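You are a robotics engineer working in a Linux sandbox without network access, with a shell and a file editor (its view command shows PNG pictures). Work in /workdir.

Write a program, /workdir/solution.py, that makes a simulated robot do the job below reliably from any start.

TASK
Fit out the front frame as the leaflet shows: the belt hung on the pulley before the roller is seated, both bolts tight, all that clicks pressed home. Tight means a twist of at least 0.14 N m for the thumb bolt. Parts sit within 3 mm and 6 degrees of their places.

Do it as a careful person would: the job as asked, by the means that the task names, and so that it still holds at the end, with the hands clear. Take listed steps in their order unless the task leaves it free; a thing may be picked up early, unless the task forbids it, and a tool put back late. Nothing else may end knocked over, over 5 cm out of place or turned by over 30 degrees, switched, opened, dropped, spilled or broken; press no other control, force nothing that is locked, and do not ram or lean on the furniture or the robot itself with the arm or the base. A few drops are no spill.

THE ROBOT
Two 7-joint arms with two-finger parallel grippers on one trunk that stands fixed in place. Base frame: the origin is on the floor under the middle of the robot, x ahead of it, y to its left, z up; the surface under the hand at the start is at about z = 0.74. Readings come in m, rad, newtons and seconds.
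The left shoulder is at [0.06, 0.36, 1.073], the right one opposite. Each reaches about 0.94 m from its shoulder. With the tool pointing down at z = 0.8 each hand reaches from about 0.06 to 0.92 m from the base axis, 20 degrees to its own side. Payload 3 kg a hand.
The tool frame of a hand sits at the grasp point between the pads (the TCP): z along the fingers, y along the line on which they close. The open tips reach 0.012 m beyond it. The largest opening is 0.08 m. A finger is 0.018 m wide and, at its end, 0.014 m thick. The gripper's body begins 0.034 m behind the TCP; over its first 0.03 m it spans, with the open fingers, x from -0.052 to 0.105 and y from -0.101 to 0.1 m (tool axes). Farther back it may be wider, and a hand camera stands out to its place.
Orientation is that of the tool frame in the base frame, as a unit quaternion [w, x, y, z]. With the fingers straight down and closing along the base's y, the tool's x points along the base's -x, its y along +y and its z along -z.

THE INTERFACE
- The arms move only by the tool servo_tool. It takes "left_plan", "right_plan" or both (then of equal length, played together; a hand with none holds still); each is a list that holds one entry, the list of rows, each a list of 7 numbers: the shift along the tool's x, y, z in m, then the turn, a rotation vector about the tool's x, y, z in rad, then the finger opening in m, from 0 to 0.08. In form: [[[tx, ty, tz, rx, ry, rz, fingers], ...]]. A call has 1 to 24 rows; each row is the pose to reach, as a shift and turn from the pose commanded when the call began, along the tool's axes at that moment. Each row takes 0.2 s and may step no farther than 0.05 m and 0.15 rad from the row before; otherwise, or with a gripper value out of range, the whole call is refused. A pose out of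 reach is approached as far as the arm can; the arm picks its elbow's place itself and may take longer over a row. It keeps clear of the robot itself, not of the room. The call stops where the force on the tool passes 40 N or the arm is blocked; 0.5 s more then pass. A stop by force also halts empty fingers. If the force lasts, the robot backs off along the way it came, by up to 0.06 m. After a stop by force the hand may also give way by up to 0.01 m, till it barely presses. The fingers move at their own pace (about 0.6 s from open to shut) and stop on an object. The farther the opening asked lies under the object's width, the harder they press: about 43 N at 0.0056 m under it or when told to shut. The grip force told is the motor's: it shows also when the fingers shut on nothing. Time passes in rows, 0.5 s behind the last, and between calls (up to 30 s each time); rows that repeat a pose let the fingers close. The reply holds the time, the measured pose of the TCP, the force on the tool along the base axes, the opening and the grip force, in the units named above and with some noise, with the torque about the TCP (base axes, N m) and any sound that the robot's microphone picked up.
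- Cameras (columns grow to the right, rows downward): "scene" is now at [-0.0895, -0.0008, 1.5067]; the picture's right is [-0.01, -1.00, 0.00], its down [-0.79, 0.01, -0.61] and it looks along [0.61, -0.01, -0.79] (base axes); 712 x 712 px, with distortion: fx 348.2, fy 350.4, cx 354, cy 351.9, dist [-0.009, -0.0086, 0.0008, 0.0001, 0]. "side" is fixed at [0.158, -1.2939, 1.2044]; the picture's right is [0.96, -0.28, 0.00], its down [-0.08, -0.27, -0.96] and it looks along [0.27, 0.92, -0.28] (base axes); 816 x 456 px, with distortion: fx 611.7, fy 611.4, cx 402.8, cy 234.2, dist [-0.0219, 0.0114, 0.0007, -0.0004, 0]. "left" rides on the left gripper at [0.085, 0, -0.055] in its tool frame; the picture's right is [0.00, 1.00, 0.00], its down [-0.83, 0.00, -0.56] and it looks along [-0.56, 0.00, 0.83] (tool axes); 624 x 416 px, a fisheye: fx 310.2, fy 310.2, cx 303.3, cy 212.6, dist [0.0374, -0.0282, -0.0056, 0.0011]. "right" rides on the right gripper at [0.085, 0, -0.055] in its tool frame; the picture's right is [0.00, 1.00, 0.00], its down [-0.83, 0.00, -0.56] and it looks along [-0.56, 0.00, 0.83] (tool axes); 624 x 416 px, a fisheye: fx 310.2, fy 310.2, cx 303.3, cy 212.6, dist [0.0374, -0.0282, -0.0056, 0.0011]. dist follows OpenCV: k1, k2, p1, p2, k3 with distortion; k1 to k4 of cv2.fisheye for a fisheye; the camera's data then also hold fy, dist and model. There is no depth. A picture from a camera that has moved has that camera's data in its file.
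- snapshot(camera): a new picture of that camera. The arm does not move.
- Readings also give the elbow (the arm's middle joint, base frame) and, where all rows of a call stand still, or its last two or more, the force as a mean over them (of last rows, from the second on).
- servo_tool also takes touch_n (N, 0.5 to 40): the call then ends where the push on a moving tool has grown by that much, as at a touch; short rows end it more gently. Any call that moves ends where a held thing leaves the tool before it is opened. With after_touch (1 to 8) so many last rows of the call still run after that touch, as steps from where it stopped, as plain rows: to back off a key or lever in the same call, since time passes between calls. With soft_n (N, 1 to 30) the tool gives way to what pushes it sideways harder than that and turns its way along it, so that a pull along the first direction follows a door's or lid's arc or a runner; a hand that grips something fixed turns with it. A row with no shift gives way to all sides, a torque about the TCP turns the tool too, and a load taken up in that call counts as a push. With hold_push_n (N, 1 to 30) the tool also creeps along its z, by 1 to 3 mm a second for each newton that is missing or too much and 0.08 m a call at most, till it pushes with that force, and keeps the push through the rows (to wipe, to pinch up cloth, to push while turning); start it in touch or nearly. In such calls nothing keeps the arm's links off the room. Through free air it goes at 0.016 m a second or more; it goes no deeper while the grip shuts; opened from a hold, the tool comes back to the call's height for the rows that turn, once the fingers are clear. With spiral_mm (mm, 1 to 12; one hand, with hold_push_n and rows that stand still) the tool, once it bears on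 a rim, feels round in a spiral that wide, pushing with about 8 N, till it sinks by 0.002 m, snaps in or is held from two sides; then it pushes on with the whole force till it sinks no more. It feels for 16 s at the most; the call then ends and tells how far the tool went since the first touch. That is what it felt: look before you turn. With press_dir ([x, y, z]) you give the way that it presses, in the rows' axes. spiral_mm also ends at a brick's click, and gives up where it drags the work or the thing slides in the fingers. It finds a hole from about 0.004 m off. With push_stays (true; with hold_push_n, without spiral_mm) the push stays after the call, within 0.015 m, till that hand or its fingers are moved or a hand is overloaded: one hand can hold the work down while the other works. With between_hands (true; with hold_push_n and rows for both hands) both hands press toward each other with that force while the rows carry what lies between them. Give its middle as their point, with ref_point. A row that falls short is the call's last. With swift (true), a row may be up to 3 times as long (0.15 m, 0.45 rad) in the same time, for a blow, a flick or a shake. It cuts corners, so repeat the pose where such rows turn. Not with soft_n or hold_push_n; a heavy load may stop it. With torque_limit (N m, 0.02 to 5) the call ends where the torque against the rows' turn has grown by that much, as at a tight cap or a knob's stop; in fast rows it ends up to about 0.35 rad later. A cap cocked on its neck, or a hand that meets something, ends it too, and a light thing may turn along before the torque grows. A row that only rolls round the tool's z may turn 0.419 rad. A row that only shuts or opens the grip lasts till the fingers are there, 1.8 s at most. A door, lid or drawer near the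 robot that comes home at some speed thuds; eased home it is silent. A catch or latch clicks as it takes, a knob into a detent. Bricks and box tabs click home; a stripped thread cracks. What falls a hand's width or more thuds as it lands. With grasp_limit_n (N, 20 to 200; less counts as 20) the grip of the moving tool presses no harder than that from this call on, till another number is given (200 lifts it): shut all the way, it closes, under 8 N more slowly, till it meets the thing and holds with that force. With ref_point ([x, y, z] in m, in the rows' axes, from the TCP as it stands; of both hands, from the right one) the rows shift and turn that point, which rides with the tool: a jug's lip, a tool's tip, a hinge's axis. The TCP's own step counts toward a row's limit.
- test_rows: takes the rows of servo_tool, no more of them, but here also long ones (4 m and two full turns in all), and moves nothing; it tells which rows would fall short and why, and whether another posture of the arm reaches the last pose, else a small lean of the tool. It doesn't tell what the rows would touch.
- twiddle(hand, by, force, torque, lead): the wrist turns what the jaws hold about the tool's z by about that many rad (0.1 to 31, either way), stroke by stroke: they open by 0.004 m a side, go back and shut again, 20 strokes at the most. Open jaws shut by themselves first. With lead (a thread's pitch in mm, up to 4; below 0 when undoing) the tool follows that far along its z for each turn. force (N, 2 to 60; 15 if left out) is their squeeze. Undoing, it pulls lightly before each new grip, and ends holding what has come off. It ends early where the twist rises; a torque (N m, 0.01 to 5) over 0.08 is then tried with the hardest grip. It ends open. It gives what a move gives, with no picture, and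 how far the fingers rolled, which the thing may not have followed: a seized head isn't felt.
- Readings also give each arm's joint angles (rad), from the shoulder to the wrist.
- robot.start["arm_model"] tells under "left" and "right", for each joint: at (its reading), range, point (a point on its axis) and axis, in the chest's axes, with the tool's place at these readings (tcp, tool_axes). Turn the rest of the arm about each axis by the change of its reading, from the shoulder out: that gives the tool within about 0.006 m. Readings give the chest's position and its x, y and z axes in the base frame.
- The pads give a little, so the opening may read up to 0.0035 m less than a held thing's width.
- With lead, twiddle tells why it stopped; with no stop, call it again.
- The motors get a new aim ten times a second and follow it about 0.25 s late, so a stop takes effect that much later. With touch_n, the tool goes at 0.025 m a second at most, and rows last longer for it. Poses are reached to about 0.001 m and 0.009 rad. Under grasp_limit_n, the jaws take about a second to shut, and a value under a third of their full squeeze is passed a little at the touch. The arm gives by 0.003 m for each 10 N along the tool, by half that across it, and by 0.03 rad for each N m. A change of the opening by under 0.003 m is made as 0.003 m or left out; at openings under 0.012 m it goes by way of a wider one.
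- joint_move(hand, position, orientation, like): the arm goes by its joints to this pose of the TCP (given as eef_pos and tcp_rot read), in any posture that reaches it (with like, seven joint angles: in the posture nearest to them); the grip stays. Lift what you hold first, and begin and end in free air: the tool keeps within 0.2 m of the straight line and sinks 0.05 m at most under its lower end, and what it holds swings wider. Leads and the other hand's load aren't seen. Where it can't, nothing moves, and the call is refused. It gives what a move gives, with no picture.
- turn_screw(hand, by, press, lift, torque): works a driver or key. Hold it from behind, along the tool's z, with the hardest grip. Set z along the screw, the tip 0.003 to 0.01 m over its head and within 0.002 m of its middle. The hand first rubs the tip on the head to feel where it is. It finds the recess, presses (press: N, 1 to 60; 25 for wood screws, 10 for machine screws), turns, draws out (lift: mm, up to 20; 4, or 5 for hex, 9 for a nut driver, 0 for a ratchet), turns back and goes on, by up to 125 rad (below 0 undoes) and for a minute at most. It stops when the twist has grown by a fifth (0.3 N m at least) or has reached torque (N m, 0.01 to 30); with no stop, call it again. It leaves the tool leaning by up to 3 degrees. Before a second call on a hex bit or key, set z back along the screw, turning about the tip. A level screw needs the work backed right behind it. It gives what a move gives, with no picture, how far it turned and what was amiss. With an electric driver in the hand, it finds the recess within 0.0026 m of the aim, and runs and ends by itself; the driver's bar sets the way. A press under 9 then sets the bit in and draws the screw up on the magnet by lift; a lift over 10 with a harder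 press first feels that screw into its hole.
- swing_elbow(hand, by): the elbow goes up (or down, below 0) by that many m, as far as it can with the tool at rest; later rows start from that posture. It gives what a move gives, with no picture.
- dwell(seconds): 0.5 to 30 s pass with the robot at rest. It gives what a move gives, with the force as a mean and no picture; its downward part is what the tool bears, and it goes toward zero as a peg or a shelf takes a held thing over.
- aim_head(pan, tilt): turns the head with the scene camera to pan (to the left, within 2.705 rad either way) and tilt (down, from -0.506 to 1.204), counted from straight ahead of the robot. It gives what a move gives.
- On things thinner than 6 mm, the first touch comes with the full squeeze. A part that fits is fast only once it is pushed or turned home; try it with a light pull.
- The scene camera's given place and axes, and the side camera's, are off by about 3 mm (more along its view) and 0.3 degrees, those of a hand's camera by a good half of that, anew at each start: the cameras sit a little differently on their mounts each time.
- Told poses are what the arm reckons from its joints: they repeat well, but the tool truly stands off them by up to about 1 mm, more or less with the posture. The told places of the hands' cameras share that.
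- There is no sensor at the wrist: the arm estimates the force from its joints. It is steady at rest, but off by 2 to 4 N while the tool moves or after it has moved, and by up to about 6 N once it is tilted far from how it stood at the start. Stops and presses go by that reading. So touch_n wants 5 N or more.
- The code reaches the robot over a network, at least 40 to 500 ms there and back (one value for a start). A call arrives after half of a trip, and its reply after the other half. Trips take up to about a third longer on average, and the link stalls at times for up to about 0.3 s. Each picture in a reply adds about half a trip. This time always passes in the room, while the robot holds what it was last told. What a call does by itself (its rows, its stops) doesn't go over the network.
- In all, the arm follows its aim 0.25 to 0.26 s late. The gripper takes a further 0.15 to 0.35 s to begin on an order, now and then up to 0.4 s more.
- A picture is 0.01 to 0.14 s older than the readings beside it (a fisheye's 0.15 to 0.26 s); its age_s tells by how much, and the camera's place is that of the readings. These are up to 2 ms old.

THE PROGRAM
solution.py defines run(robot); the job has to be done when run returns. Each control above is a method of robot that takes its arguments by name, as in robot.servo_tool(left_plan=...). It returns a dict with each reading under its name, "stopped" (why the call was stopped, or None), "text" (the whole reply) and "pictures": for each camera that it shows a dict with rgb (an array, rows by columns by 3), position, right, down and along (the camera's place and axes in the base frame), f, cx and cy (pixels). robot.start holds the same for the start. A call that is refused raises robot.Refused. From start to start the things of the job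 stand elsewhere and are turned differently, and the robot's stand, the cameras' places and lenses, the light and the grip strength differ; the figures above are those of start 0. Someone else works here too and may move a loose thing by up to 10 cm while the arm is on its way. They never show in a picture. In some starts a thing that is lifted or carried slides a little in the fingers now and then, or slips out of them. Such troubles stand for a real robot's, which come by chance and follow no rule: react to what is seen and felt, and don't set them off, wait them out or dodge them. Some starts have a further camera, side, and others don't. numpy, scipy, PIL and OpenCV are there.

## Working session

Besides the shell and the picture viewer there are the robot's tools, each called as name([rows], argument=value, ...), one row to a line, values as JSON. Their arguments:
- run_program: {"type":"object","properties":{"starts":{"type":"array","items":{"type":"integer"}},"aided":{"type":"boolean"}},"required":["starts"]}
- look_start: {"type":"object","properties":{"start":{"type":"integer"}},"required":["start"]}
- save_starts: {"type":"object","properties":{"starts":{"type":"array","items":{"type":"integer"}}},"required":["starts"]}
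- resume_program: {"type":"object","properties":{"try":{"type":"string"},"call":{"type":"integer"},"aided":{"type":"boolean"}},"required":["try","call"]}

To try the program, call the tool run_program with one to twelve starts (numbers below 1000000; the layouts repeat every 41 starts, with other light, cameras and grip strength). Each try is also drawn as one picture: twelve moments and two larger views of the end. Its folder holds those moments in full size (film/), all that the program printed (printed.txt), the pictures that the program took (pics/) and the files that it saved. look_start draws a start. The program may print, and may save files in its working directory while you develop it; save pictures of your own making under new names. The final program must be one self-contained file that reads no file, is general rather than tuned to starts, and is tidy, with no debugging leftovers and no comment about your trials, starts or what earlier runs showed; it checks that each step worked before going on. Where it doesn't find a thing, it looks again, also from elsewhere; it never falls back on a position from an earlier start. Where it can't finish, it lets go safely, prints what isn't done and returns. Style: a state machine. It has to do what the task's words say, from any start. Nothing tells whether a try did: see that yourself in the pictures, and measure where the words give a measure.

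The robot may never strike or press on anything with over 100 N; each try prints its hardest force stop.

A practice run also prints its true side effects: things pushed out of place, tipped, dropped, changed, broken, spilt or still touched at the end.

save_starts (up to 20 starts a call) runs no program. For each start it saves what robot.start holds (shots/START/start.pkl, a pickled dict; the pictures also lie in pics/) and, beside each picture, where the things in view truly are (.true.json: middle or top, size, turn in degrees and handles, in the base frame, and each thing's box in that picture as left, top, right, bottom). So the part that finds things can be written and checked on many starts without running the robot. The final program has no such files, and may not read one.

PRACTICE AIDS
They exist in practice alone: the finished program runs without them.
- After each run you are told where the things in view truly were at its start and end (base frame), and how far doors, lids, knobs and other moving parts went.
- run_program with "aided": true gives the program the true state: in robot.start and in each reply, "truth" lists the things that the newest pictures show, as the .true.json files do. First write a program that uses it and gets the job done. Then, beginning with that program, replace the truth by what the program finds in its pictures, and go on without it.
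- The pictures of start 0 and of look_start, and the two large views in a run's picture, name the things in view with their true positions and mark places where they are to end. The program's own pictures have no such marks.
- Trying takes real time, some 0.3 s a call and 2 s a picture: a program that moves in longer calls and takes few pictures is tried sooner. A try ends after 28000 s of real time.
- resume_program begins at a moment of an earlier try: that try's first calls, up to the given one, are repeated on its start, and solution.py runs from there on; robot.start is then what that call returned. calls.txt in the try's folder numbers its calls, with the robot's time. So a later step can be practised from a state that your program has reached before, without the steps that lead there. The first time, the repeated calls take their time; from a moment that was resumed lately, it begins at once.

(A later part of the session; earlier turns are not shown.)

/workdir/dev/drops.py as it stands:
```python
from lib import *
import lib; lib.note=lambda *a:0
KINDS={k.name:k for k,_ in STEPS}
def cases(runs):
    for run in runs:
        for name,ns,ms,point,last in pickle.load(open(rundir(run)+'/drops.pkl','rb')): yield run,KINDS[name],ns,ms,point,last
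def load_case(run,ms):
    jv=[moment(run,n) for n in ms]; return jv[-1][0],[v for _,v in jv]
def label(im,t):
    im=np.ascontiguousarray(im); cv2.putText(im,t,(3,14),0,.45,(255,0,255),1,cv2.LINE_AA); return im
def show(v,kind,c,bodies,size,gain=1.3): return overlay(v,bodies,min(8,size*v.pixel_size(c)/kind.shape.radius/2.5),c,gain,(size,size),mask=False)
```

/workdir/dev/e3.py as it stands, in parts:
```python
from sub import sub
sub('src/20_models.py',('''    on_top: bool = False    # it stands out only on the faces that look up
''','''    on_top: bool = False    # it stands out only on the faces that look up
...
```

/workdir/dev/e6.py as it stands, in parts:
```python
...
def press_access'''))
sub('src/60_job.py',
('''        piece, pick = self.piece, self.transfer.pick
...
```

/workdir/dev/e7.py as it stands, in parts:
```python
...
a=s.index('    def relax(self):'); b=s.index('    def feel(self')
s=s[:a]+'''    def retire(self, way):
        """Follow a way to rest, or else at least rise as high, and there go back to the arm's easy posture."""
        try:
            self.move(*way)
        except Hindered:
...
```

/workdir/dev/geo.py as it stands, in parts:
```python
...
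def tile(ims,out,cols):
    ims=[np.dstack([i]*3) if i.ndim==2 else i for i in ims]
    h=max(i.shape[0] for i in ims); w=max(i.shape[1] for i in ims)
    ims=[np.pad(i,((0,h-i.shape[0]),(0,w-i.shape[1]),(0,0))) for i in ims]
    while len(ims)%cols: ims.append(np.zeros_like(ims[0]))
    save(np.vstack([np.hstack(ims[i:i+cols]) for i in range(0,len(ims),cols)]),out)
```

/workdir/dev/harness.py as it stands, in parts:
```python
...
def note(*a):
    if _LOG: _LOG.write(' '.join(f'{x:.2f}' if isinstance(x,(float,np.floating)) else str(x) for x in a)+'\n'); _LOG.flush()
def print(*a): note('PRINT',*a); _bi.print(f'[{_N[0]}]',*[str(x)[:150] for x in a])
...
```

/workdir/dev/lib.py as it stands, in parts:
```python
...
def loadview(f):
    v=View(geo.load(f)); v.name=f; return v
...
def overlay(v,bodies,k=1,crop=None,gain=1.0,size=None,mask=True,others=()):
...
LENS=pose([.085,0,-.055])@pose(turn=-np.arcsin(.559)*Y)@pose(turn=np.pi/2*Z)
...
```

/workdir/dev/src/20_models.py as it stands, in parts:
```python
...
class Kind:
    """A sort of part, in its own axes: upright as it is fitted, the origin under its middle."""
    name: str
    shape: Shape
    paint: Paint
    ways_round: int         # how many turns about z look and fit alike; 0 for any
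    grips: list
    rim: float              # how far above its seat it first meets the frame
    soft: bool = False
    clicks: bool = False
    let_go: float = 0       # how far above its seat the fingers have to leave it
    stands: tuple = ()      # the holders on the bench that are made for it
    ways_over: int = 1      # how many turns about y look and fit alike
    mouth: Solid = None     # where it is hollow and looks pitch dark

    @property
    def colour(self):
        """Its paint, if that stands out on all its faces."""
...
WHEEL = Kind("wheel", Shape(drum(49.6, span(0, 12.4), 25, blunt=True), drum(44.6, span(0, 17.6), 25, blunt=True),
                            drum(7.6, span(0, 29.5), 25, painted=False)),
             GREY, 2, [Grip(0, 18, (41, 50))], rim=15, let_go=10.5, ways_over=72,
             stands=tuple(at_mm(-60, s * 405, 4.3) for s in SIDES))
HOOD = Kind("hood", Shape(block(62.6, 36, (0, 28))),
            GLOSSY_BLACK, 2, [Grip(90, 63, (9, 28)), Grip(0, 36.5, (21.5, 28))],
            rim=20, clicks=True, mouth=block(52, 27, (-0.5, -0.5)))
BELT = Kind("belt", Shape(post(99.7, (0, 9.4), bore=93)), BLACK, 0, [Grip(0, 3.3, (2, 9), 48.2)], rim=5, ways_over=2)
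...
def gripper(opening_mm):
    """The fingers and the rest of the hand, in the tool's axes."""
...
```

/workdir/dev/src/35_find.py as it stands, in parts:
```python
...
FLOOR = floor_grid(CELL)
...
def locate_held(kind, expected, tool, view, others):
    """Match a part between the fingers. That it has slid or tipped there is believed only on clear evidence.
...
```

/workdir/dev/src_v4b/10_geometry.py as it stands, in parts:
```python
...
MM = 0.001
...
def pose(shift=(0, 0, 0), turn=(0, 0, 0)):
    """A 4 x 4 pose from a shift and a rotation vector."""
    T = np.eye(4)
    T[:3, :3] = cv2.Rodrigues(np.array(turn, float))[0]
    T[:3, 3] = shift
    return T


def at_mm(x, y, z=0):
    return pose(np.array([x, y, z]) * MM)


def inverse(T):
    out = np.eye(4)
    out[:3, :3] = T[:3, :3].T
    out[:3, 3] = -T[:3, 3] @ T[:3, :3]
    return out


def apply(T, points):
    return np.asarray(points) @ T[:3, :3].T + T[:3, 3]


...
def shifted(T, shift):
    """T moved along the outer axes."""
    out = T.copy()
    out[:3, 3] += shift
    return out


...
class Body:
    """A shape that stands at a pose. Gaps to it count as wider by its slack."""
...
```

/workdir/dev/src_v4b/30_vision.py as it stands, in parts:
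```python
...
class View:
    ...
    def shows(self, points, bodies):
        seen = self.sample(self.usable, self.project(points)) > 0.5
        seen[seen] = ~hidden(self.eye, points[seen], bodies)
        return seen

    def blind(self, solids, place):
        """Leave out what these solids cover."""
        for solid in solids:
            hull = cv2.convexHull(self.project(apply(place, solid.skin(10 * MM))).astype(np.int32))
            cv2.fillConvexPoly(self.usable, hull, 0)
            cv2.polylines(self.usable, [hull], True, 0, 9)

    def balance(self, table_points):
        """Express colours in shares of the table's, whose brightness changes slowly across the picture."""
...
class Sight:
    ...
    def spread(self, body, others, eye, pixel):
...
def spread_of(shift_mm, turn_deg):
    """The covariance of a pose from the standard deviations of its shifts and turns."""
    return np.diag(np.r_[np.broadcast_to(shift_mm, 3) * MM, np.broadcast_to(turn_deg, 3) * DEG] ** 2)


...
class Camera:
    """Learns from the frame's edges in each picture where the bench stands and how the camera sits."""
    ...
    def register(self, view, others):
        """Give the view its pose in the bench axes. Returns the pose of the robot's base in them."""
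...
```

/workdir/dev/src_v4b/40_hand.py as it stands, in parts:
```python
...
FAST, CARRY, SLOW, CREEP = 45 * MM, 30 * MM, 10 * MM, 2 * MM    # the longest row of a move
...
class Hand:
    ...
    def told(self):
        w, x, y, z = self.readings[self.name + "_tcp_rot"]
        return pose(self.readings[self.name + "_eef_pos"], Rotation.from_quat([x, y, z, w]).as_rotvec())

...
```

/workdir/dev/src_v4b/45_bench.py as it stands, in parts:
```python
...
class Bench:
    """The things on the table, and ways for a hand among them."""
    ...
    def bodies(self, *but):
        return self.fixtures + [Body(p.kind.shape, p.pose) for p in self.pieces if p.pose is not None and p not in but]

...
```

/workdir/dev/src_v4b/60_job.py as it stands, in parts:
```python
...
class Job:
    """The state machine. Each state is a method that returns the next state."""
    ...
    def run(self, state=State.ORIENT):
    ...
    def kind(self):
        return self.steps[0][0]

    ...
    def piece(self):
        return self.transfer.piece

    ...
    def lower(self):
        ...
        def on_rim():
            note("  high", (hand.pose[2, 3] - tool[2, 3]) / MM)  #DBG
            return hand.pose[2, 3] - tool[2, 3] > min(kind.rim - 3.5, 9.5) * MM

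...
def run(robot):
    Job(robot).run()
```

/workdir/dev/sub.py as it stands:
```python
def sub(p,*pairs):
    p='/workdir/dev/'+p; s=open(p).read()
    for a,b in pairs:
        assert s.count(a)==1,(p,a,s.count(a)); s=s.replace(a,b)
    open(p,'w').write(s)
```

View /tmp/a.png

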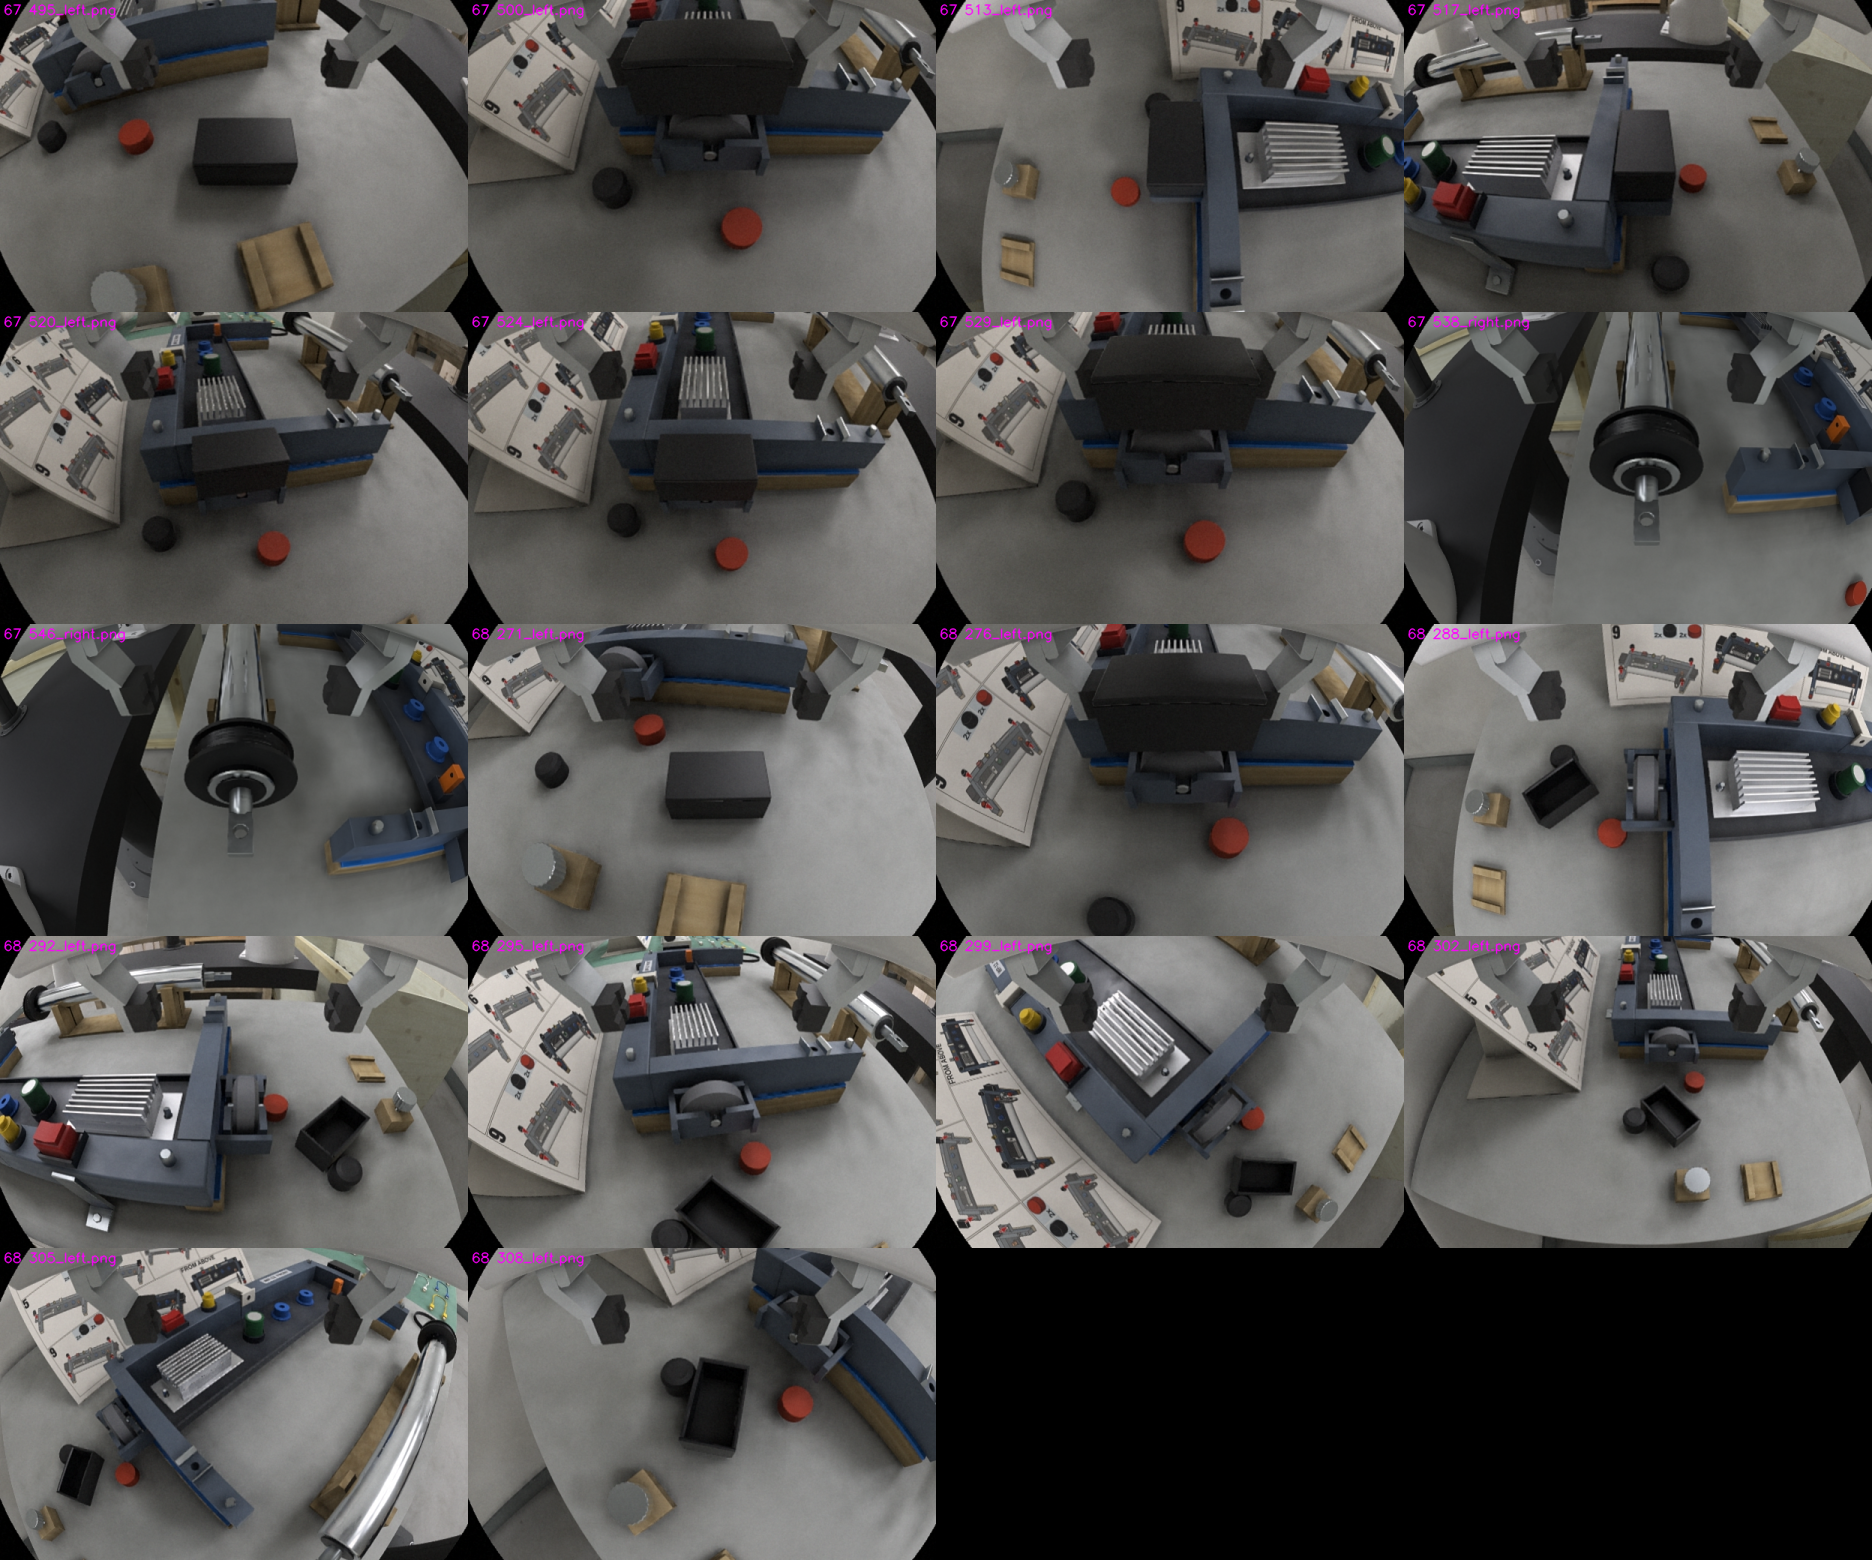

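```bash
cd /workdir/dev && cat > t66.py <<'E'
import glob,re,collections,numpy as np
S=collections.defaultdict(list)
for f in sorted(glob.glob('/workdir/runs/03[5-8]*/log.txt')+glob.glob('/workdir/runs/04[2-9]*/log.txt')):
    cur=None; run=f.split('/')[-2]
    for l in open(f):
        if l.startswith('== APPROACH'): aside='aside' in l; cur=None
        if l.startswith('== RECOVER'): aside=True
        if l.startswith('=='): st=l
        m=re.match(r'\s+#(\d+) snapshot',l)
        if m: n=int(m.group(1))
        if l.startswith('held') and not aside:
            sc=[float(x) for x in re.findall(r'(-?[\d.]+) \[',l)]; k=re.match(r'== CARRY (.*) after',st).group(1)
            i=np.argmax(np.array(sc)-(0,.3,.5)); cur=[sc[i],i,run[:3]+'/'+run[9:],n,'']; S[k].append(cur)
        if cur and l.startswith('PRINT'): cur[4]=l.split(':')[-1].strip()[:14]; cur=None
        if l.startswith('== ADVANCE'): cur=None
for k,v in S.items():
    v.sort(); print(k,len(v),'median %.2f'%v[len(v)//2][0],'; '.join(f'{a:.2f} h{i} {r}#{n} {e}' if e else f'{a:.2f}' for j,(a,i,r,n,e) in enumerate(v) if j<6 or e))
E
python t66.py
```

```text
power module 27 median 1.82 1.07; 1.10; 1.21; 1.40; 1.68; 1.73
capacitor 27 median 1.54 1.43; 1.44; 1.46; 1.48; 1.48; 1.48; 1.49 h0 037/39#54 the held thing
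motor pad 63 median 1.46 1.22; 1.24; 1.27; 1.28; 1.28; 1.31; 1.40 h0 037/38#92 the held thing; 1.65 h0 035/34#67 the held thing
sensor 31 median 1.76 1.27; 1.54; 1.55; 1.60; 1.63; 1.64
breaker 35 median 1.47 0.93; 0.97; 1.26; 1.29; 1.31; 1.33; 1.57 h1 035/34#151 the held thing
cord grommet 32 median 2.01 1.77; 1.78; 1.80; 1.82; 1.85; 1.90; 2.30 h0 038/46#190 it does not si
switch 28 median 1.47 1.22; 1.32; 1.33; 1.35; 1.37; 1.38; 1.48 h0 038/55#161 it does not si
wheel 68 median 1.56 1.32; 1.35; 1.37; 1.37; 1.39; 1.40; 1.63 h2 038/54#241 it has slid to
hood 68 median 1.43 0.61 h0 036/36#644 not home; 0.95; 1.05; 1.10; 1.10; 1.12
belt 34 median 1.61 1.53; 1.54; 1.54; 1.55 h0 037/38#278 no way to take; 1.55; 1.55; 1.60 h1 035/29#367 the arm was bl; 1.66 h1 035/36#320 the arm was bl
thumb bolt 53 median 1.52 1.14; 1.23; 1.25; 1.28; 1.32; 1.34
bumper 48 median 1.23 0.87; 0.99; 1.00; 1.01; 1.01; 1.02
cushion 50 median 1.74 1.08; 1.50; 1.51; 1.53; 1.53; 1.56; 1.64 h0 037/47#531 the held thing; 1.70 h1 035/35#457 the held thing; 1.76 h2 037/47#506 it has slid to; 1.82 h2 035/33#664 it has slid to
```

```bash
cd /workdir/dev && grep -n "_MATCH.* = " src/3*.py; cat > t67.py <<'E'
from drops import *
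ims=[]
for run,n,org in (('039_start67',500,(.5,-.015,.74)),('039_start67',529,(.5,-.015,.74)),('039_start68',276,(.65,.035,.74)),('039_start68',375,(.65,.035,.74))):
    e=at_mm(40,241,82); B=Bench().bodies()+[Body(WHEEL.shape,at_mm(40,241,20))]
    v=loadview(glob.glob(f'/workdir/runs/{run}/pics/{n}_left.png')[0]); cam=Camera(pose(org),spread_of((1.5,1.5,3),.2)); cam.spread[:6,:6]=spread_of(1,.05)
    v.blind(gripper(62)[0].solids,v.told@inverse(LENS)); cam.register(v,B[1:]+[Body(HOOD.shape,e)])
    table = FLOOR[::2, ::2].reshape(-1, 3) * (1, 1, 0) + 2 * MM * Z; v.balance(table[v.shows(table,B+[Body(HOOD.shape,e)])])
    tool=v.pose@inverse(LENS); lib.note=print
    m=locate_held(HOOD,e,tool,v,B); lib.note=lambda *a:0
    ims.append(overlay(v,[Body(HOOD.shape,m.pose),B[0]],2,apply(e,-5*MM*Z),1.8,(720,480),mask=False))
tile(ims,'/tmp/a.png',2)
E
OMP_NUM_THREADS=1 python t67.py
```

```text
src/35_find.py:8:NO_MATCH, WEAK_MATCH, FAIR_MATCH, CLEAR_MATCH = 0.5, 0.9, 1.1, 1.3
held 0.9503988055206798 [-0.06, -0.07, -1.32] 1.203233762214171 [-0.82, -1.2, 1.57] 1.203233762214171 [-0.82, -1.2, 1.57]
held 1.1585558831985017 [-0.6, -0.16, 1.06] 1.0101581164489617 [4.7, -1.97, -1.23] 1.0118805845362808 [-1.01, 1.15, -3.97]
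held 0.9807972446697476 [-0.58, -0.15, -2.36] 1.1709901158588387 [4.67, -3.01, -0.96] 1.1763451699666683 [2.78, -4.22, 9.15]
held 1.3007598483124747 [-0.67, -0.2, -2.08] 1.3058879792301161 [-1.41, -1.04, 0.66] 1.3058879792301161 [-1.41, -1.04, 0.66]
```

View /tmp/a.png

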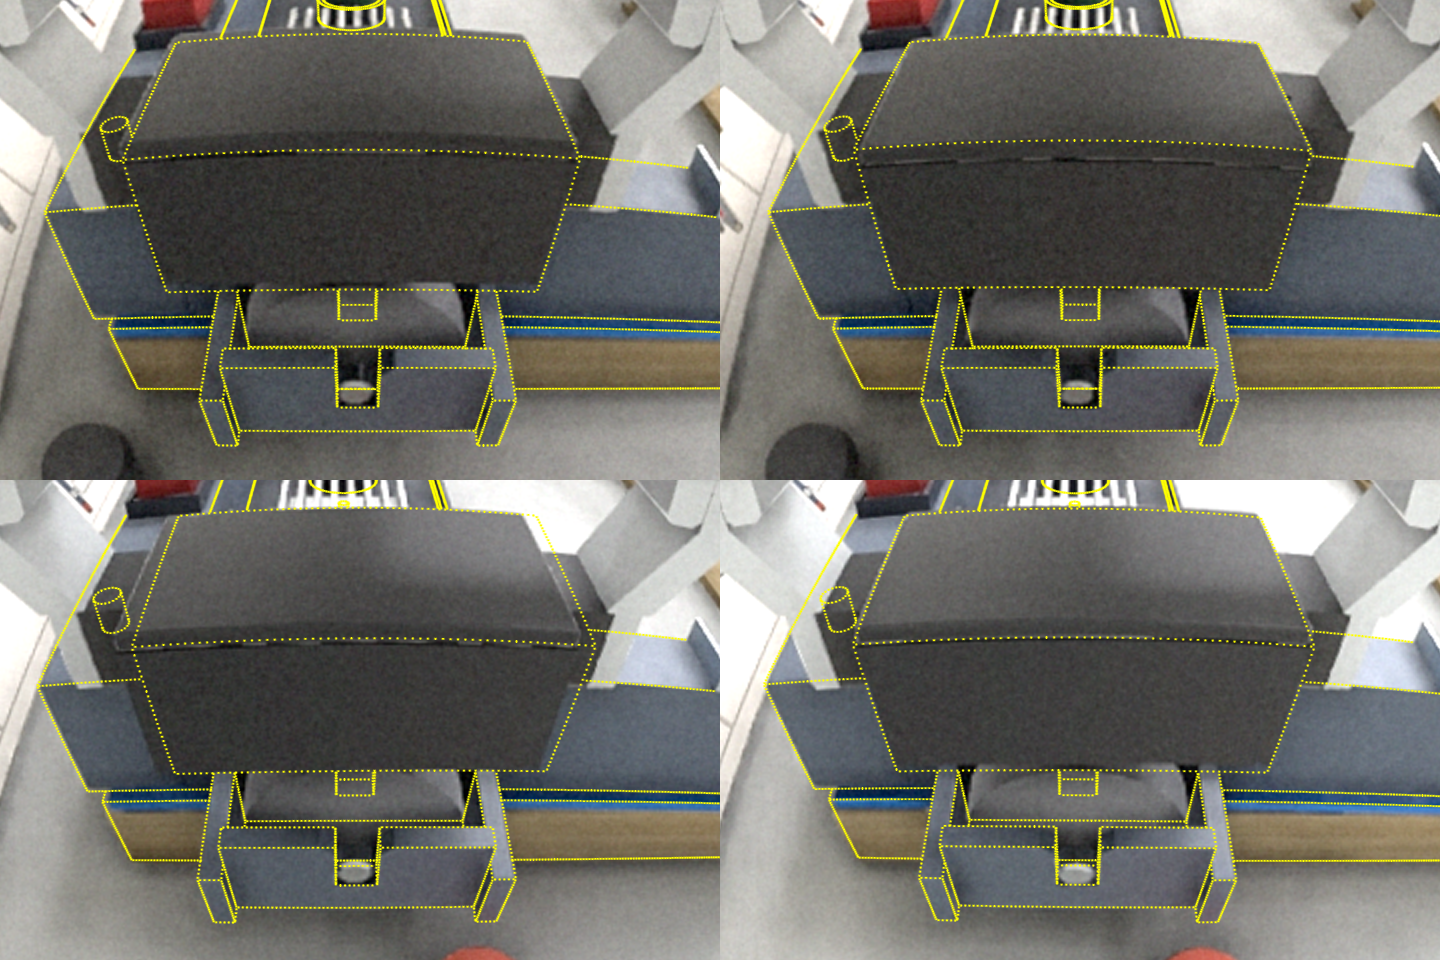

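```bash
cd /workdir/dev && cat > t68.py <<'E'
import glob,re,collections,numpy as np
S=collections.defaultdict(list); E=collections.defaultdict(list)
for f in sorted(glob.glob('/workdir/runs/03[3-8]*/log.txt')+glob.glob('/workdir/runs/04[2-9]*/log.txt')):
    k=None
    for l in open(f):
        if l.startswith('== APPROACH'): aside='aside' in l
        if l.startswith('== RECOVER'): aside=True
        if l.startswith('=='):
            if k and h: (S[k].append(h[0]) if len(h)>1 else 0); E[k].append(h[-1])
            k=re.match(r'== LOWER (.*) after',l); k=k and not aside and k.group(1); h=[]
        elif k and l.startswith('  high'): h.append(float(l.split()[1]))
for k in E: print(k,len(E[k]),'first',sorted(collections.Counter(np.round(S[k]).astype(int).tolist()).items()),'last',sorted(collections.Counter(np.round(E[k]).astype(int).tolist()).items()))
E
python t68.py | sed 's/, /,/g'
```

```text
roller 29 first [(-1,9),(0,18),(1,2)] last [(-1,9),(0,18),(1,2)]
thumb bolt 55 first [(5,2),(6,39),(7,6),(8,1),(19,1),(20,3),(21,3)] last [(4,1),(5,6),(6,41),(7,6),(8,1)]
power module 27 first [(-1,5),(0,14),(1,2),(10,1),(12,1)] last [(-2,1),(-1,7),(0,17),(1,2)]
capacitor 27 first [(0,7),(1,3),(9,1),(10,3),(11,2)] last [(-3,1),(-2,5),(-1,6),(0,13),(1,2)]
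motor pad 62 first [(-2,1),(-1,7),(0,11),(1,2),(3,1),(5,1),(7,1),(8,1),(9,2),(10,7),(11,2),(13,1)] last [(-4,12),(-3,27),(-2,15),(-1,7),(1,1)]
sensor 29 first [(0,1)] last [(0,4),(1,10),(2,4),(5,1),(6,2),(15,2),(16,1),(17,5)]
breaker 35 first [(4,1)] last [(-5,1),(0,4),(1,15),(2,2),(5,1),(6,4),(7,3),(8,4),(9,1)]
cord grommet 32 first [(-2,1),(-1,1),(0,2),(1,1),(11,16),(12,9),(14,1)] last [(-2,4),(-1,10),(0,15),(1,2),(11,1)]
switch 28 first [(5,1)] last [(1,5),(2,6),(5,5),(6,8),(7,4)]
wheel 67 first [] last [(-1,3),(0,54),(1,10)]
hood 68 first [(1,1),(4,3),(5,13),(6,9),(9,1)] last [(0,1),(1,26),(2,13),(3,7),(4,12),(5,4),(6,5)]
bumper 48 first [(1,6),(2,4),(3,1),(4,1),(7,3),(9,1)] last [(-3,5),(-2,6),(-1,5),(1,7),(2,17),(3,2),(6,1),(8,2),(9,3)]
cushion 47 first [(0,6),(1,16),(2,1),(5,2),(6,1)] last [(-9,1),(-6,1),(-4,1),(-3,3),(-2,5),(-1,8),(0,8),(1,13),(2,2),(6,3),(8,1),(9,1)]
```

```bash
cd /workdir/dev && cat > ed.py <<'E'
from sub import sub
sub('src/20_models.py',
('''    soft: bool = False
''','''    ledge: float = 13       # the least height at which it can still catch, if that is lower
    soft: bool = False
'''),("rim=20, clicks=True, mouth","rim=20, ledge=6.5, clicks=True, mouth"))
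sub('src/60_job.py',("min(kind.rim - 3.5, 9.5) * MM","(min(kind.rim, kind.ledge) - 3.5) * MM"))
E
python ed.py; cat > exp11.py <<'E'
_low0=Job.lower; _seen=set(); _rng=np.random.default_rng()
def _lower(self):
    if self.piece.kind is HOOD and not self.transfer.aside and id(self.piece) not in _seen:
        _seen.add(id(self.piece)); a=_rng.uniform(0,6.28); d=np.array([np.cos(a),np.sin(a),0])*_rng.uniform(0.8,2.2)
        note('OFFSET',d.round(1)); self.transfer.goal=shifted(self.transfer.goal,d*MM)
    return _low0(self)
Job.lower=_lower
E
python build.py skip=module,capacitor,pad,sensor,switch,breaker stop=roller CAP=300 exp11.py
```

```text
2656 lines
```

run_program(starts=[47,48,50,54,57,59], aided=true)

```text
start 47: the program ran to its end; ended at 421 s after 154 calls; force stops 0; side effects: none; picture: runs/043_start47/film.png
truly, at the start (base frame, m): drive roller middle [0.313, -0.015, 0.813], turned -90.0 degrees; ribbed belt middle [0.34, -0.4, 0.744], turned -80.0 degrees; frame wheel middle [0.44, 0.39, 0.769], turned -90.0 degrees; motor pad middle [0.673, 0.37, 0.749], turned -86.0 degrees; frame wheel middle [0.44, -0.42, 0.769], turned -90.0 degrees; motor pad middle [0.618, -0.406, 0.749], turned -85.0 degrees; finned power module middle [0.289, 0.355, 0.755], turned -93.0 degrees; capacitor middle [0.363, 0.4, 0.758], turned -94.0 degrees; cord grommet middle [0.396, 0.285, 0.751], turned -23.0 degrees; wheel hood middle [0.472, 0.29, 0.754], turned -92.0 degrees; deck cushion middle [0.558, 0.283, 0.747], turned -102.0 degrees; corner bumper middle [0.714, 0.301, 0.75], turned -80.0 degrees; thumb bolt middle [0.525, 0.39, 0.763], turned -90.0 degrees; wheel hood middle [0.469, -0.305, 0.754], turned -101.0 degrees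; deck cushion middle [0.655, -0.332, 0.747], turned -77.0 degrees; corner bumper middle [0.606, -0.281, 0.75], turned -67.0 degrees
truly, at the end (base frame, m): drive roller middle [0.313, -0.015, 0.813], turned -90.0 degrees; ribbed belt middle [0.313, -0.178, 0.799], turned 0.0 degrees; frame wheel middle [0.54, 0.226, 0.785], turned 90.0 degrees; motor pad middle [0.673, 0.37, 0.749], turned -86.0 degrees; frame wheel middle [0.541, -0.256, 0.785], turned -90.0 degrees; motor pad middle [0.618, -0.406, 0.749], turned -85.0 degrees; finned power module middle [0.289, 0.355, 0.755], turned -93.0 degrees; capacitor middle [0.363, 0.4, 0.758], turned -94.0 degrees; cord grommet middle [0.6, -0.015, 0.809], turned -90.0 degrees; wheel hood middle [0.54, 0.226, 0.804], turned -90.0 degrees; deck cushion middle [0.558, 0.283, 0.747], turned -102.0 degrees; corner bumper middle [0.714, 0.301, 0.75], turned -80.0 degrees; thumb bolt middle [0.525, 0.39, 0.763], turned -90.0 degrees; wheel hood middle [0.54, -0.256, 0.804], turned -90.0 degrees; deck cushion middle [0.655, -0.332, 0.747], turned -77.0 degrees; corner bumper middle [0.606, -0.281, 0.75], turned -67.0 degrees
[154] stopped as set
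calls 154 clock 420.1 wall 373 cpu 73

start 48: the program ran to its end; ended at 924 s after 302 calls; force stops 2, the hardest at 40 N; side effects: ff wheel1 is still touched; picture: runs/043_start48/film.png
truly, at the start (base frame, m): drive roller middle [0.313, -0.015, 0.813], turned -90.0 degrees; ribbed belt middle [0.324, -0.406, 0.744], turned -90.0 degrees; frame wheel middle [0.44, 0.39, 0.769], turned -90.0 degrees; motor pad middle [0.598, 0.353, 0.749], turned -112.0 degrees; frame wheel middle [0.44, -0.42, 0.769], turned -90.0 degrees; motor pad middle [0.64, -0.357, 0.749], turned -78.0 degrees; finned power module middle [0.313, 0.348, 0.755], turned -81.0 degrees; capacitor middle [0.378, 0.415, 0.758], turned -86.0 degrees; cord grommet middle [0.334, 0.198, 0.751], turned -11.0 degrees; wheel hood middle [0.455, 0.266, 0.754], turned -94.0 degrees; deck cushion middle [0.593, 0.255, 0.747], turned -69.0 degrees; corner bumper middle [0.679, 0.279, 0.75], turned -67.0 degrees; thumb bolt middle [0.525, 0.39, 0.763], turned -90.0 degrees; wheel hood middle [0.449, -0.359, 0.754], turned -100.0 degrees; deck cushion middle [0.533, -0.325, 0.747], turned -111.0 degrees; corner bumper middle [0.467, -0.293, 0.75], turned -119.0 degrees
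truly, at the end (base frame, m): drive roller middle [0.329, -0.033, 0.8], turned -104.0 degrees; ribbed belt middle [0.324, -0.406, 0.744], turned -90.0 degrees; frame wheel middle [0.541, 0.226, 0.785], turned -90.0 degrees; motor pad middle [0.598, 0.353, 0.749], turned -112.0 degrees; frame wheel middle [0.539, -0.256, 0.795], turned -90.0 degrees; motor pad middle [0.64, -0.357, 0.749], turned -78.0 degrees; finned power module middle [0.313, 0.348, 0.755], turned -81.0 degrees; capacitor middle [0.378, 0.415, 0.758], turned -86.0 degrees; cord grommet middle [0.6, -0.015, 0.809], turned 90.0 degrees; wheel hood middle [0.455, 0.266, 0.754], turned -94.0 degrees; deck cushion middle [0.593, 0.255, 0.747], turned -69.0 degrees; corner bumper middle [0.679, 0.279, 0.75], turned -67.0 degrees; thumb bolt middle [0.525, 0.39, 0.763], turned -90.0 degrees; wheel hood middle [0.449, -0.359, 0.754], turned -100.0 degrees; deck cushion middle [0.533, -0.325, 0.747], turned -111.0 degrees; corner bumper middle [0.467, -0.293, 0.75], turned -119.0 degrees
[67] cord grommet, lower: it does not sink into its seat
[100] cord grommet, lower: it does not sink into its seat
[134] cord grommet, lower: it does not sink into its seat
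[167] cord grommet, lower: it does not sink into its seat
[200] cord grommet, lower: it does not sink into its seat
[234] cord grommet, lower: it does not sink into its seat
[302] stopped as set
calls 302 clock 924.4 wall 896 cpu 125

start 50: the program ran to its end; ended at 522 s after 177 calls; force stops 0; side effects: none; picture: runs/043_start50/film.png
truly, at the start (base frame, m): drive roller middle [0.313, -0.015, 0.813], turned -90.0 degrees; ribbed belt middle [0.314, -0.401, 0.744], turned -104.0 degrees; frame wheel middle [0.44, 0.39, 0.769], turned -90.0 degrees; motor pad middle [0.728, 0.378, 0.749], turned -69.0 degrees; frame wheel middle [0.44, -0.42, 0.769], turned -90.0 degrees; motor pad middle [0.68, -0.304, 0.749], turned -72.0 degrees; finned power module middle [0.293, 0.371, 0.755], turned -81.0 degrees; capacitor middle [0.374, 0.366, 0.758], turned -74.0 degrees; cord grommet middle [0.383, 0.263, 0.751], turned -15.0 degrees; wheel hood middle [0.459, 0.281, 0.754], turned -79.0 degrees; deck cushion middle [0.527, 0.302, 0.747], turned -106.0 degrees; corner bumper middle [0.586, 0.326, 0.75], turned -110.0 degrees; thumb bolt middle [0.525, 0.39, 0.763], turned -90.0 degrees; wheel hood middle [0.436, -0.302, 0.754], turned -64.0 degrees; deck cushion middle [0.555, -0.273, 0.747], turned -97.0 degrees; corner bumper middle [0.597, -0.358, 0.75], turned -107.0 degrees
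truly, at the end (base frame, m): drive roller middle [0.313, -0.015, 0.813], turned -90.0 degrees; ribbed belt middle [0.313, -0.178, 0.8], turned 1.0 degrees; frame wheel middle [0.539, 0.226, 0.785], turned -90.0 degrees; motor pad middle [0.728, 0.378, 0.749], turned -69.0 degrees; frame wheel middle [0.541, -0.256, 0.785], turned -90.0 degrees; motor pad middle [0.68, -0.304, 0.749], turned -72.0 degrees; finned power module middle [0.293, 0.371, 0.755], turned -81.0 degrees; capacitor middle [0.374, 0.366, 0.758], turned -74.0 degrees; cord grommet middle [0.6, -0.015, 0.809], turned -90.0 degrees; wheel hood middle [0.54, 0.226, 0.804], turned -90.0 degrees; deck cushion middle [0.527, 0.302, 0.747], turned -106.0 degrees; corner bumper middle [0.586, 0.326, 0.75], turned -110.0 degrees; thumb bolt middle [0.525, 0.39, 0.763], turned -90.0 degrees; wheel hood middle [0.54, -0.256, 0.804], turned -90.0 degrees; deck cushion middle [0.555, -0.273, 0.747], turned -97.0 degrees; corner bumper middle [0.597, -0.358, 0.75], turned -107.0 degrees
[30] cord grommet, carry: stopped in row 6 (right hand): the held thing left the tool; the commanded pose is now the measured one
[177] stopped as set
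calls 177 clock 520.6 wall 406 cpu 63

start 54: the program ran to its end; ended at 515 s after 187 calls; force stops 0; side effects: none; picture: runs/043_start54/film.png
truly, at the start (base frame, m): drive roller middle [0.413, -0.015, 0.813], turned -90.0 degrees; ribbed belt middle [0.433, -0.379, 0.744], turned -93.0 degrees; frame wheel middle [0.54, 0.39, 0.769], turned -90.0 degrees; motor pad middle [0.755, 0.408, 0.749], turned -97.0 degrees; frame wheel middle [0.54, -0.42, 0.769], turned -90.0 degrees; motor pad middle [0.72, -0.296, 0.749], turned -52.0 degrees; finned power module middle [0.386, 0.369, 0.755], turned -90.0 degrees; capacitor middle [0.473, 0.378, 0.758], turned -67.0 degrees; cord grommet middle [0.397, 0.187, 0.751], turned -10.0 degrees; wheel hood middle [0.562, 0.275, 0.754], turned -118.0 degrees; deck cushion middle [0.686, 0.341, 0.747], turned -97.0 degrees; corner bumper middle [0.686, 0.28, 0.75], turned -82.0 degrees; thumb bolt middle [0.625, 0.39, 0.763], turned -90.0 degrees; wheel hood middle [0.555, -0.293, 0.754], turned -70.0 degrees; deck cushion middle [0.634, -0.354, 0.747], turned -59.0 degrees; corner bumper middle [0.807, -0.333, 0.75], turned -67.0 degrees
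truly, at the end (base frame, m): drive roller middle [0.413, -0.015, 0.813], turned -90.0 degrees; ribbed belt middle [0.414, -0.179, 0.8], turned 0.0 degrees; frame wheel middle [0.64, 0.226, 0.785], turned -90.0 degrees; motor pad middle [0.755, 0.408, 0.749], turned -97.0 degrees; frame wheel middle [0.64, -0.255, 0.785], turned -90.0 degrees; motor pad middle [0.72, -0.296, 0.749], turned -52.0 degrees; finned power module middle [0.386, 0.369, 0.755], turned -90.0 degrees; capacitor middle [0.473, 0.378, 0.758], turned -67.0 degrees; cord grommet middle [0.7, -0.015, 0.809], turned -90.0 degrees; wheel hood middle [0.64, 0.226, 0.804], turned -90.0 degrees; deck cushion middle [0.686, 0.341, 0.747], turned -97.0 degrees; corner bumper middle [0.686, 0.28, 0.75], turned -82.0 degrees; thumb bolt middle [0.625, 0.39, 0.763], turned -90.0 degrees; wheel hood middle [0.64, -0.256, 0.804], turned -90.0 degrees; deck cushion middle [0.634, -0.354, 0.747], turned -59.0 degrees; corner bumper middle [0.807, -0.333, 0.75], turned -67.0 degrees
[39] cord grommet, lower: it does not sink into its seat
[187] stopped as set
calls 187 clock 515.1 wall 468 cpu 79

start 57: the program ran to its end; ended at 430 s after 164 calls; force stops 0; side effects: none; picture: runs/043_start57/film.png
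truly, at the start (base frame, m): drive roller middle [0.313, -0.015, 0.813], turned -90.0 degrees; ribbed belt middle [0.337, -0.403, 0.744], turned -77.0 degrees; frame wheel middle [0.44, 0.39, 0.769], turned -90.0 degrees; motor pad middle [0.601, 0.28, 0.749], turned -77.0 degrees; frame wheel middle [0.44, -0.42, 0.769], turned -90.0 degrees; motor pad middle [0.619, -0.389, 0.749], turned -64.0 degrees; finned power module middle [0.284, 0.343, 0.755], turned -87.0 degrees; capacitor middle [0.348, 0.347, 0.758], turned -91.0 degrees; cord grommet middle [0.407, 0.324, 0.751], turned 4.0 degrees; wheel hood middle [0.445, 0.256, 0.754], turned -105.0 degrees; deck cushion middle [0.543, 0.309, 0.747], turned -91.0 degrees; corner bumper middle [0.691, 0.288, 0.75], turned -107.0 degrees; thumb bolt middle [0.525, 0.39, 0.763], turned -90.0 degrees; wheel hood middle [0.416, -0.29, 0.754], turned -78.0 degrees; deck cushion middle [0.448, -0.362, 0.747], turned -73.0 degrees; corner bumper middle [0.585, -0.316, 0.75], turned -86.0 degrees
truly, at the end (base frame, m): drive roller middle [0.313, -0.015, 0.813], turned -90.0 degrees; ribbed belt middle [0.313, -0.178, 0.8], turned 0.0 degrees; frame wheel middle [0.539, 0.226, 0.785], turned 90.0 degrees; motor pad middle [0.601, 0.28, 0.749], turned -77.0 degrees; frame wheel middle [0.541, -0.256, 0.785], turned -90.0 degrees; motor pad middle [0.619, -0.389, 0.749], turned -64.0 degrees; finned power module middle [0.284, 0.343, 0.755], turned -87.0 degrees; capacitor middle [0.348, 0.347, 0.758], turned -91.0 degrees; cord grommet middle [0.6, -0.015, 0.809], turned -90.0 degrees; wheel hood middle [0.54, 0.226, 0.804], turned -90.0 degrees; deck cushion middle [0.543, 0.309, 0.747], turned -91.0 degrees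; corner bumper middle [0.691, 0.288, 0.75], turned -107.0 degrees; thumb bolt middle [0.525, 0.39, 0.763], turned -90.0 degrees; wheel hood middle [0.54, -0.256, 0.804], turned 90.0 degrees; deck cushion middle [0.448, -0.362, 0.747], turned -73.0 degrees; corner bumper middle [0.585, -0.316, 0.75], turned -86.0 degrees
[164] stopped as set
calls 164 clock 430.0 wall 360 cpu 52

start 59: the program ran to its end; ended at 827 s after 310 calls; force stops 0; side effects: none; picture: runs/043_start59/film.png
truly, at the start (base frame, m): drive roller middle [0.513, -0.015, 0.813], turned -90.0 degrees; ribbed belt middle [0.532, -0.412, 0.744], turned -90.0 degrees; frame wheel middle [0.64, 0.39, 0.769], turned -90.0 degrees; motor pad middle [0.901, 0.394, 0.749], turned -86.0 degrees; frame wheel middle [0.64, -0.42, 0.769], turned -90.0 degrees; motor pad middle [0.856, -0.361, 0.749], turned -57.0 degrees; finned power module middle [0.506, 0.372, 0.755], turned -92.0 degrees; capacitor middle [0.57, 0.409, 0.758], turned -90.0 degrees; cord grommet middle [0.488, 0.185, 0.751], turned 23.0 degrees; wheel hood middle [0.662, 0.279, 0.754], turned -134.0 degrees; deck cushion middle [0.734, 0.291, 0.747], turned -90.0 degrees; corner bumper middle [0.914, 0.227, 0.75], turned -127.0 degrees; thumb bolt middle [0.725, 0.39, 0.763], turned -90.0 degrees; wheel hood middle [0.66, -0.31, 0.754], turned -80.0 degrees; deck cushion middle [0.669, -0.364, 0.747], turned -90.0 degrees; corner bumper middle [0.795, -0.292, 0.75], turned -83.0 degrees
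truly, at the end (base frame, m): drive roller middle [0.513, -0.008, 0.813], turned -90.0 degrees; ribbed belt middle [0.513, -0.171, 0.8], turned 0.0 degrees; frame wheel middle [0.741, 0.226, 0.785], turned 90.0 degrees; motor pad middle [0.901, 0.394, 0.749], turned -86.0 degrees; frame wheel middle [0.739, -0.255, 0.785], turned -90.0 degrees; motor pad middle [0.856, -0.361, 0.749], turned -57.0 degrees; finned power module middle [0.506, 0.372, 0.755], turned -92.0 degrees; capacitor middle [0.57, 0.409, 0.758], turned -90.0 degrees; cord grommet middle [0.799, -0.015, 0.809], turned -90.0 degrees; wheel hood middle [0.74, 0.226, 0.804], turned -90.0 degrees; deck cushion middle [0.734, 0.291, 0.747], turned -90.0 degrees; corner bumper middle [0.914, 0.227, 0.75], turned -127.0 degrees; thumb bolt middle [0.725, 0.39, 0.763], turned -90.0 degrees; wheel hood middle [0.74, -0.256, 0.804], turned -90.0 degrees; deck cushion middle [0.669, -0.364, 0.747], turned -90.0 degrees; corner bumper middle [0.795, -0.292, 0.75], turned -83.0 degrees
[222] belt, carry: stopped in row 14 (right hand): the held thing left the tool; the commanded pose is now the measured one
[310] stopped as set
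calls 310 clock 826.8 wall 704 cpu 148
```

```bash
cd /workdir/dev; cat > lw.sh <<'E'
for f in ../runs/$1*/log.txt; do awk -v n=$(basename $(dirname $f)) -v k="$2" '/^== APPROACH/{a=/aside/} $0 ~ "^== LOWER " k {on=!a; if(on) printf "\n%s ",n} /^== (ADVANCE|RECOVER|EXAMINE)/{on=0} on&&/OFFSET/{printf "%s ",$0} on&&/  (high|top)/{printf "%s%s ",substr($1,1,1),$2} on&&/spiral/{match($0,/touch: \[[^]]*\]/); printf "S%s ",substr($0,RSTART+7,RLENGTH-7); if(/stopped/){t=$0; sub(/.*\): /,"",t); printf "%s ",substr(t,1,20)}} on&&/heard/{printf "SNAP "}' $f; done | sed -E 's/\.0\b//g; s/, /,/g; s/ +/ /g' | cut -c1-220; echo
E
chmod +x lw.sh; ./lw.sh 043 hood; ./lw.sh 043 cord; grep -H "belt off" ../runs/043*/log.txt | grep -v " 89\.\| 90\."
```

```text
043_start47 OFFSET [-1. 0.5 0. ] h1.03 SNAP 
043_start47 OFFSET [-1.7 1. 0. ] h4.75 S[0.0013,-0.0013,-0.0036] it sank and bears ag SNAP 
043_start50 OFFSET [-0.7 -1.5 0. ] h4.12 S[0.0009,0.0006,0.0002] it sank and bears ag SNAP 
043_start50 OFFSET [-0.5 0.9 0. ] h5.06 S[-0.0016,-0.0018,-0.0063] it sank and bears ag SNAP 
043_start54 OFFSET [-0.9 1.5 0. ] h6.11 S[0,-0.0018,-0.0046] it sank and bears ag SNAP 
043_start54 OFFSET [-0.1 -1.4 0. ] h6.94 S[-0.0019,0.0012,-0.0044] it sank and bears ag SNAP 
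043_start57 OFFSET [1.3 1.2 0. ] h5.01 S[-0.0044,-0.0011,-0.0049] it sank and bears ag SNAP 
043_start57 OFFSET [ 0.5 -1.7 0. ] h6.38 S[-0.0028,0.0012,-0.0058] it sank and bears ag SNAP 
043_start59 OFFSET [ 0.5 -0.9 0. ] h5.84 S[-0.0026,0.0022,-0.005] it sank and bears ag SNAP 
043_start59 OFFSET [-1.1 0.3 0. ] h5.90 S[0.0029,0.0007,-0.0045] it sank and bears ag SNAP 


043_start47 h-0.71 t0.25 t0.15 
043_start48 h12.58 S[-0.0089,-0.0004,-0.0002] h12.28 S[-0.0023,0.0027,-0.0001] the force on the too h12.28 
043_start48 
043_start48 h12.55 S[-0.0014,0.0093,-0.0001] h12.45 S[-0.0071,0.002,-0.0001] 
043_start48 
043_start48 h12.01 S[-0.0023,0.0003,0] it sank and bears ag h12.21 h12.42 S[-0.0134,0.0015,-0.0002] 
043_start48 
043_start48 h11.78 S[-0.0073,0.0083,0.0001] h12.08 S[0.0049,0.0133,0] 
043_start48 
043_start48 h12.06 S[0.0017,-0.001,0.0001] h11.96 S[-0.0056,-0.012,0] 
043_start48 
043_start48 h12.12 S[-0.0005,0,-0.0002] h11.92 S[-0.0014,0.0034,0] the force on the too h11.62 
043_start48 
043_start48 h11.91 S[-0.0085,-0.0028,-0.0002] h10.81 S[0.0001,0.0005,-0.011] it sank and bears ag h-0.39 t-0.40 t-0.60 
043_start50 h-0.23 h-0.22 t-0.59 t-0.69 
043_start54 h11.10 S[-0.0024,-0.0032,-0.0001] h11.00 S[-0.0063,-0.0121,0.0001] 
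043_start54 
043_start54 h-0.59 t-0.42 t-0.22 
043_start57 h-0.55 h-0.65 t0.28 t0.08 
043_start59 h-1.34 t0.39 t0.19 

../runs/043_start47/log.txt:  belt off [ 0.1 -0.7  0.5] 0.45
../runs/043_start50/log.txt:  belt off [  0.2 -11.4   3.7] 10.70
../runs/043_start50/log.txt:  belt off [0.1 0.  0.8] 0.54
../runs/043_start54/log.txt:  belt off [ 0.8 -1.1  0.7] 0.65
../runs/043_start57/log.txt:  belt off [ 0.4 -2.4  0.6] 0.42
../runs/043_start57/log.txt:  belt off [-0.3  0.   0.7] 0.26
../runs/043_start59/log.txt:  belt off [-1.4 -3.  -1.6] 4.11
../runs/043_start59/log.txt:  belt off [  32.1 -102.   -49.2] 81.14
../runs/043_start59/log.txt:  belt off [ 17.6 -38.1 -10.4] 16.44
../runs/043_start59/log.txt:  belt off [-0.3  5.   3.4] 5.62
```

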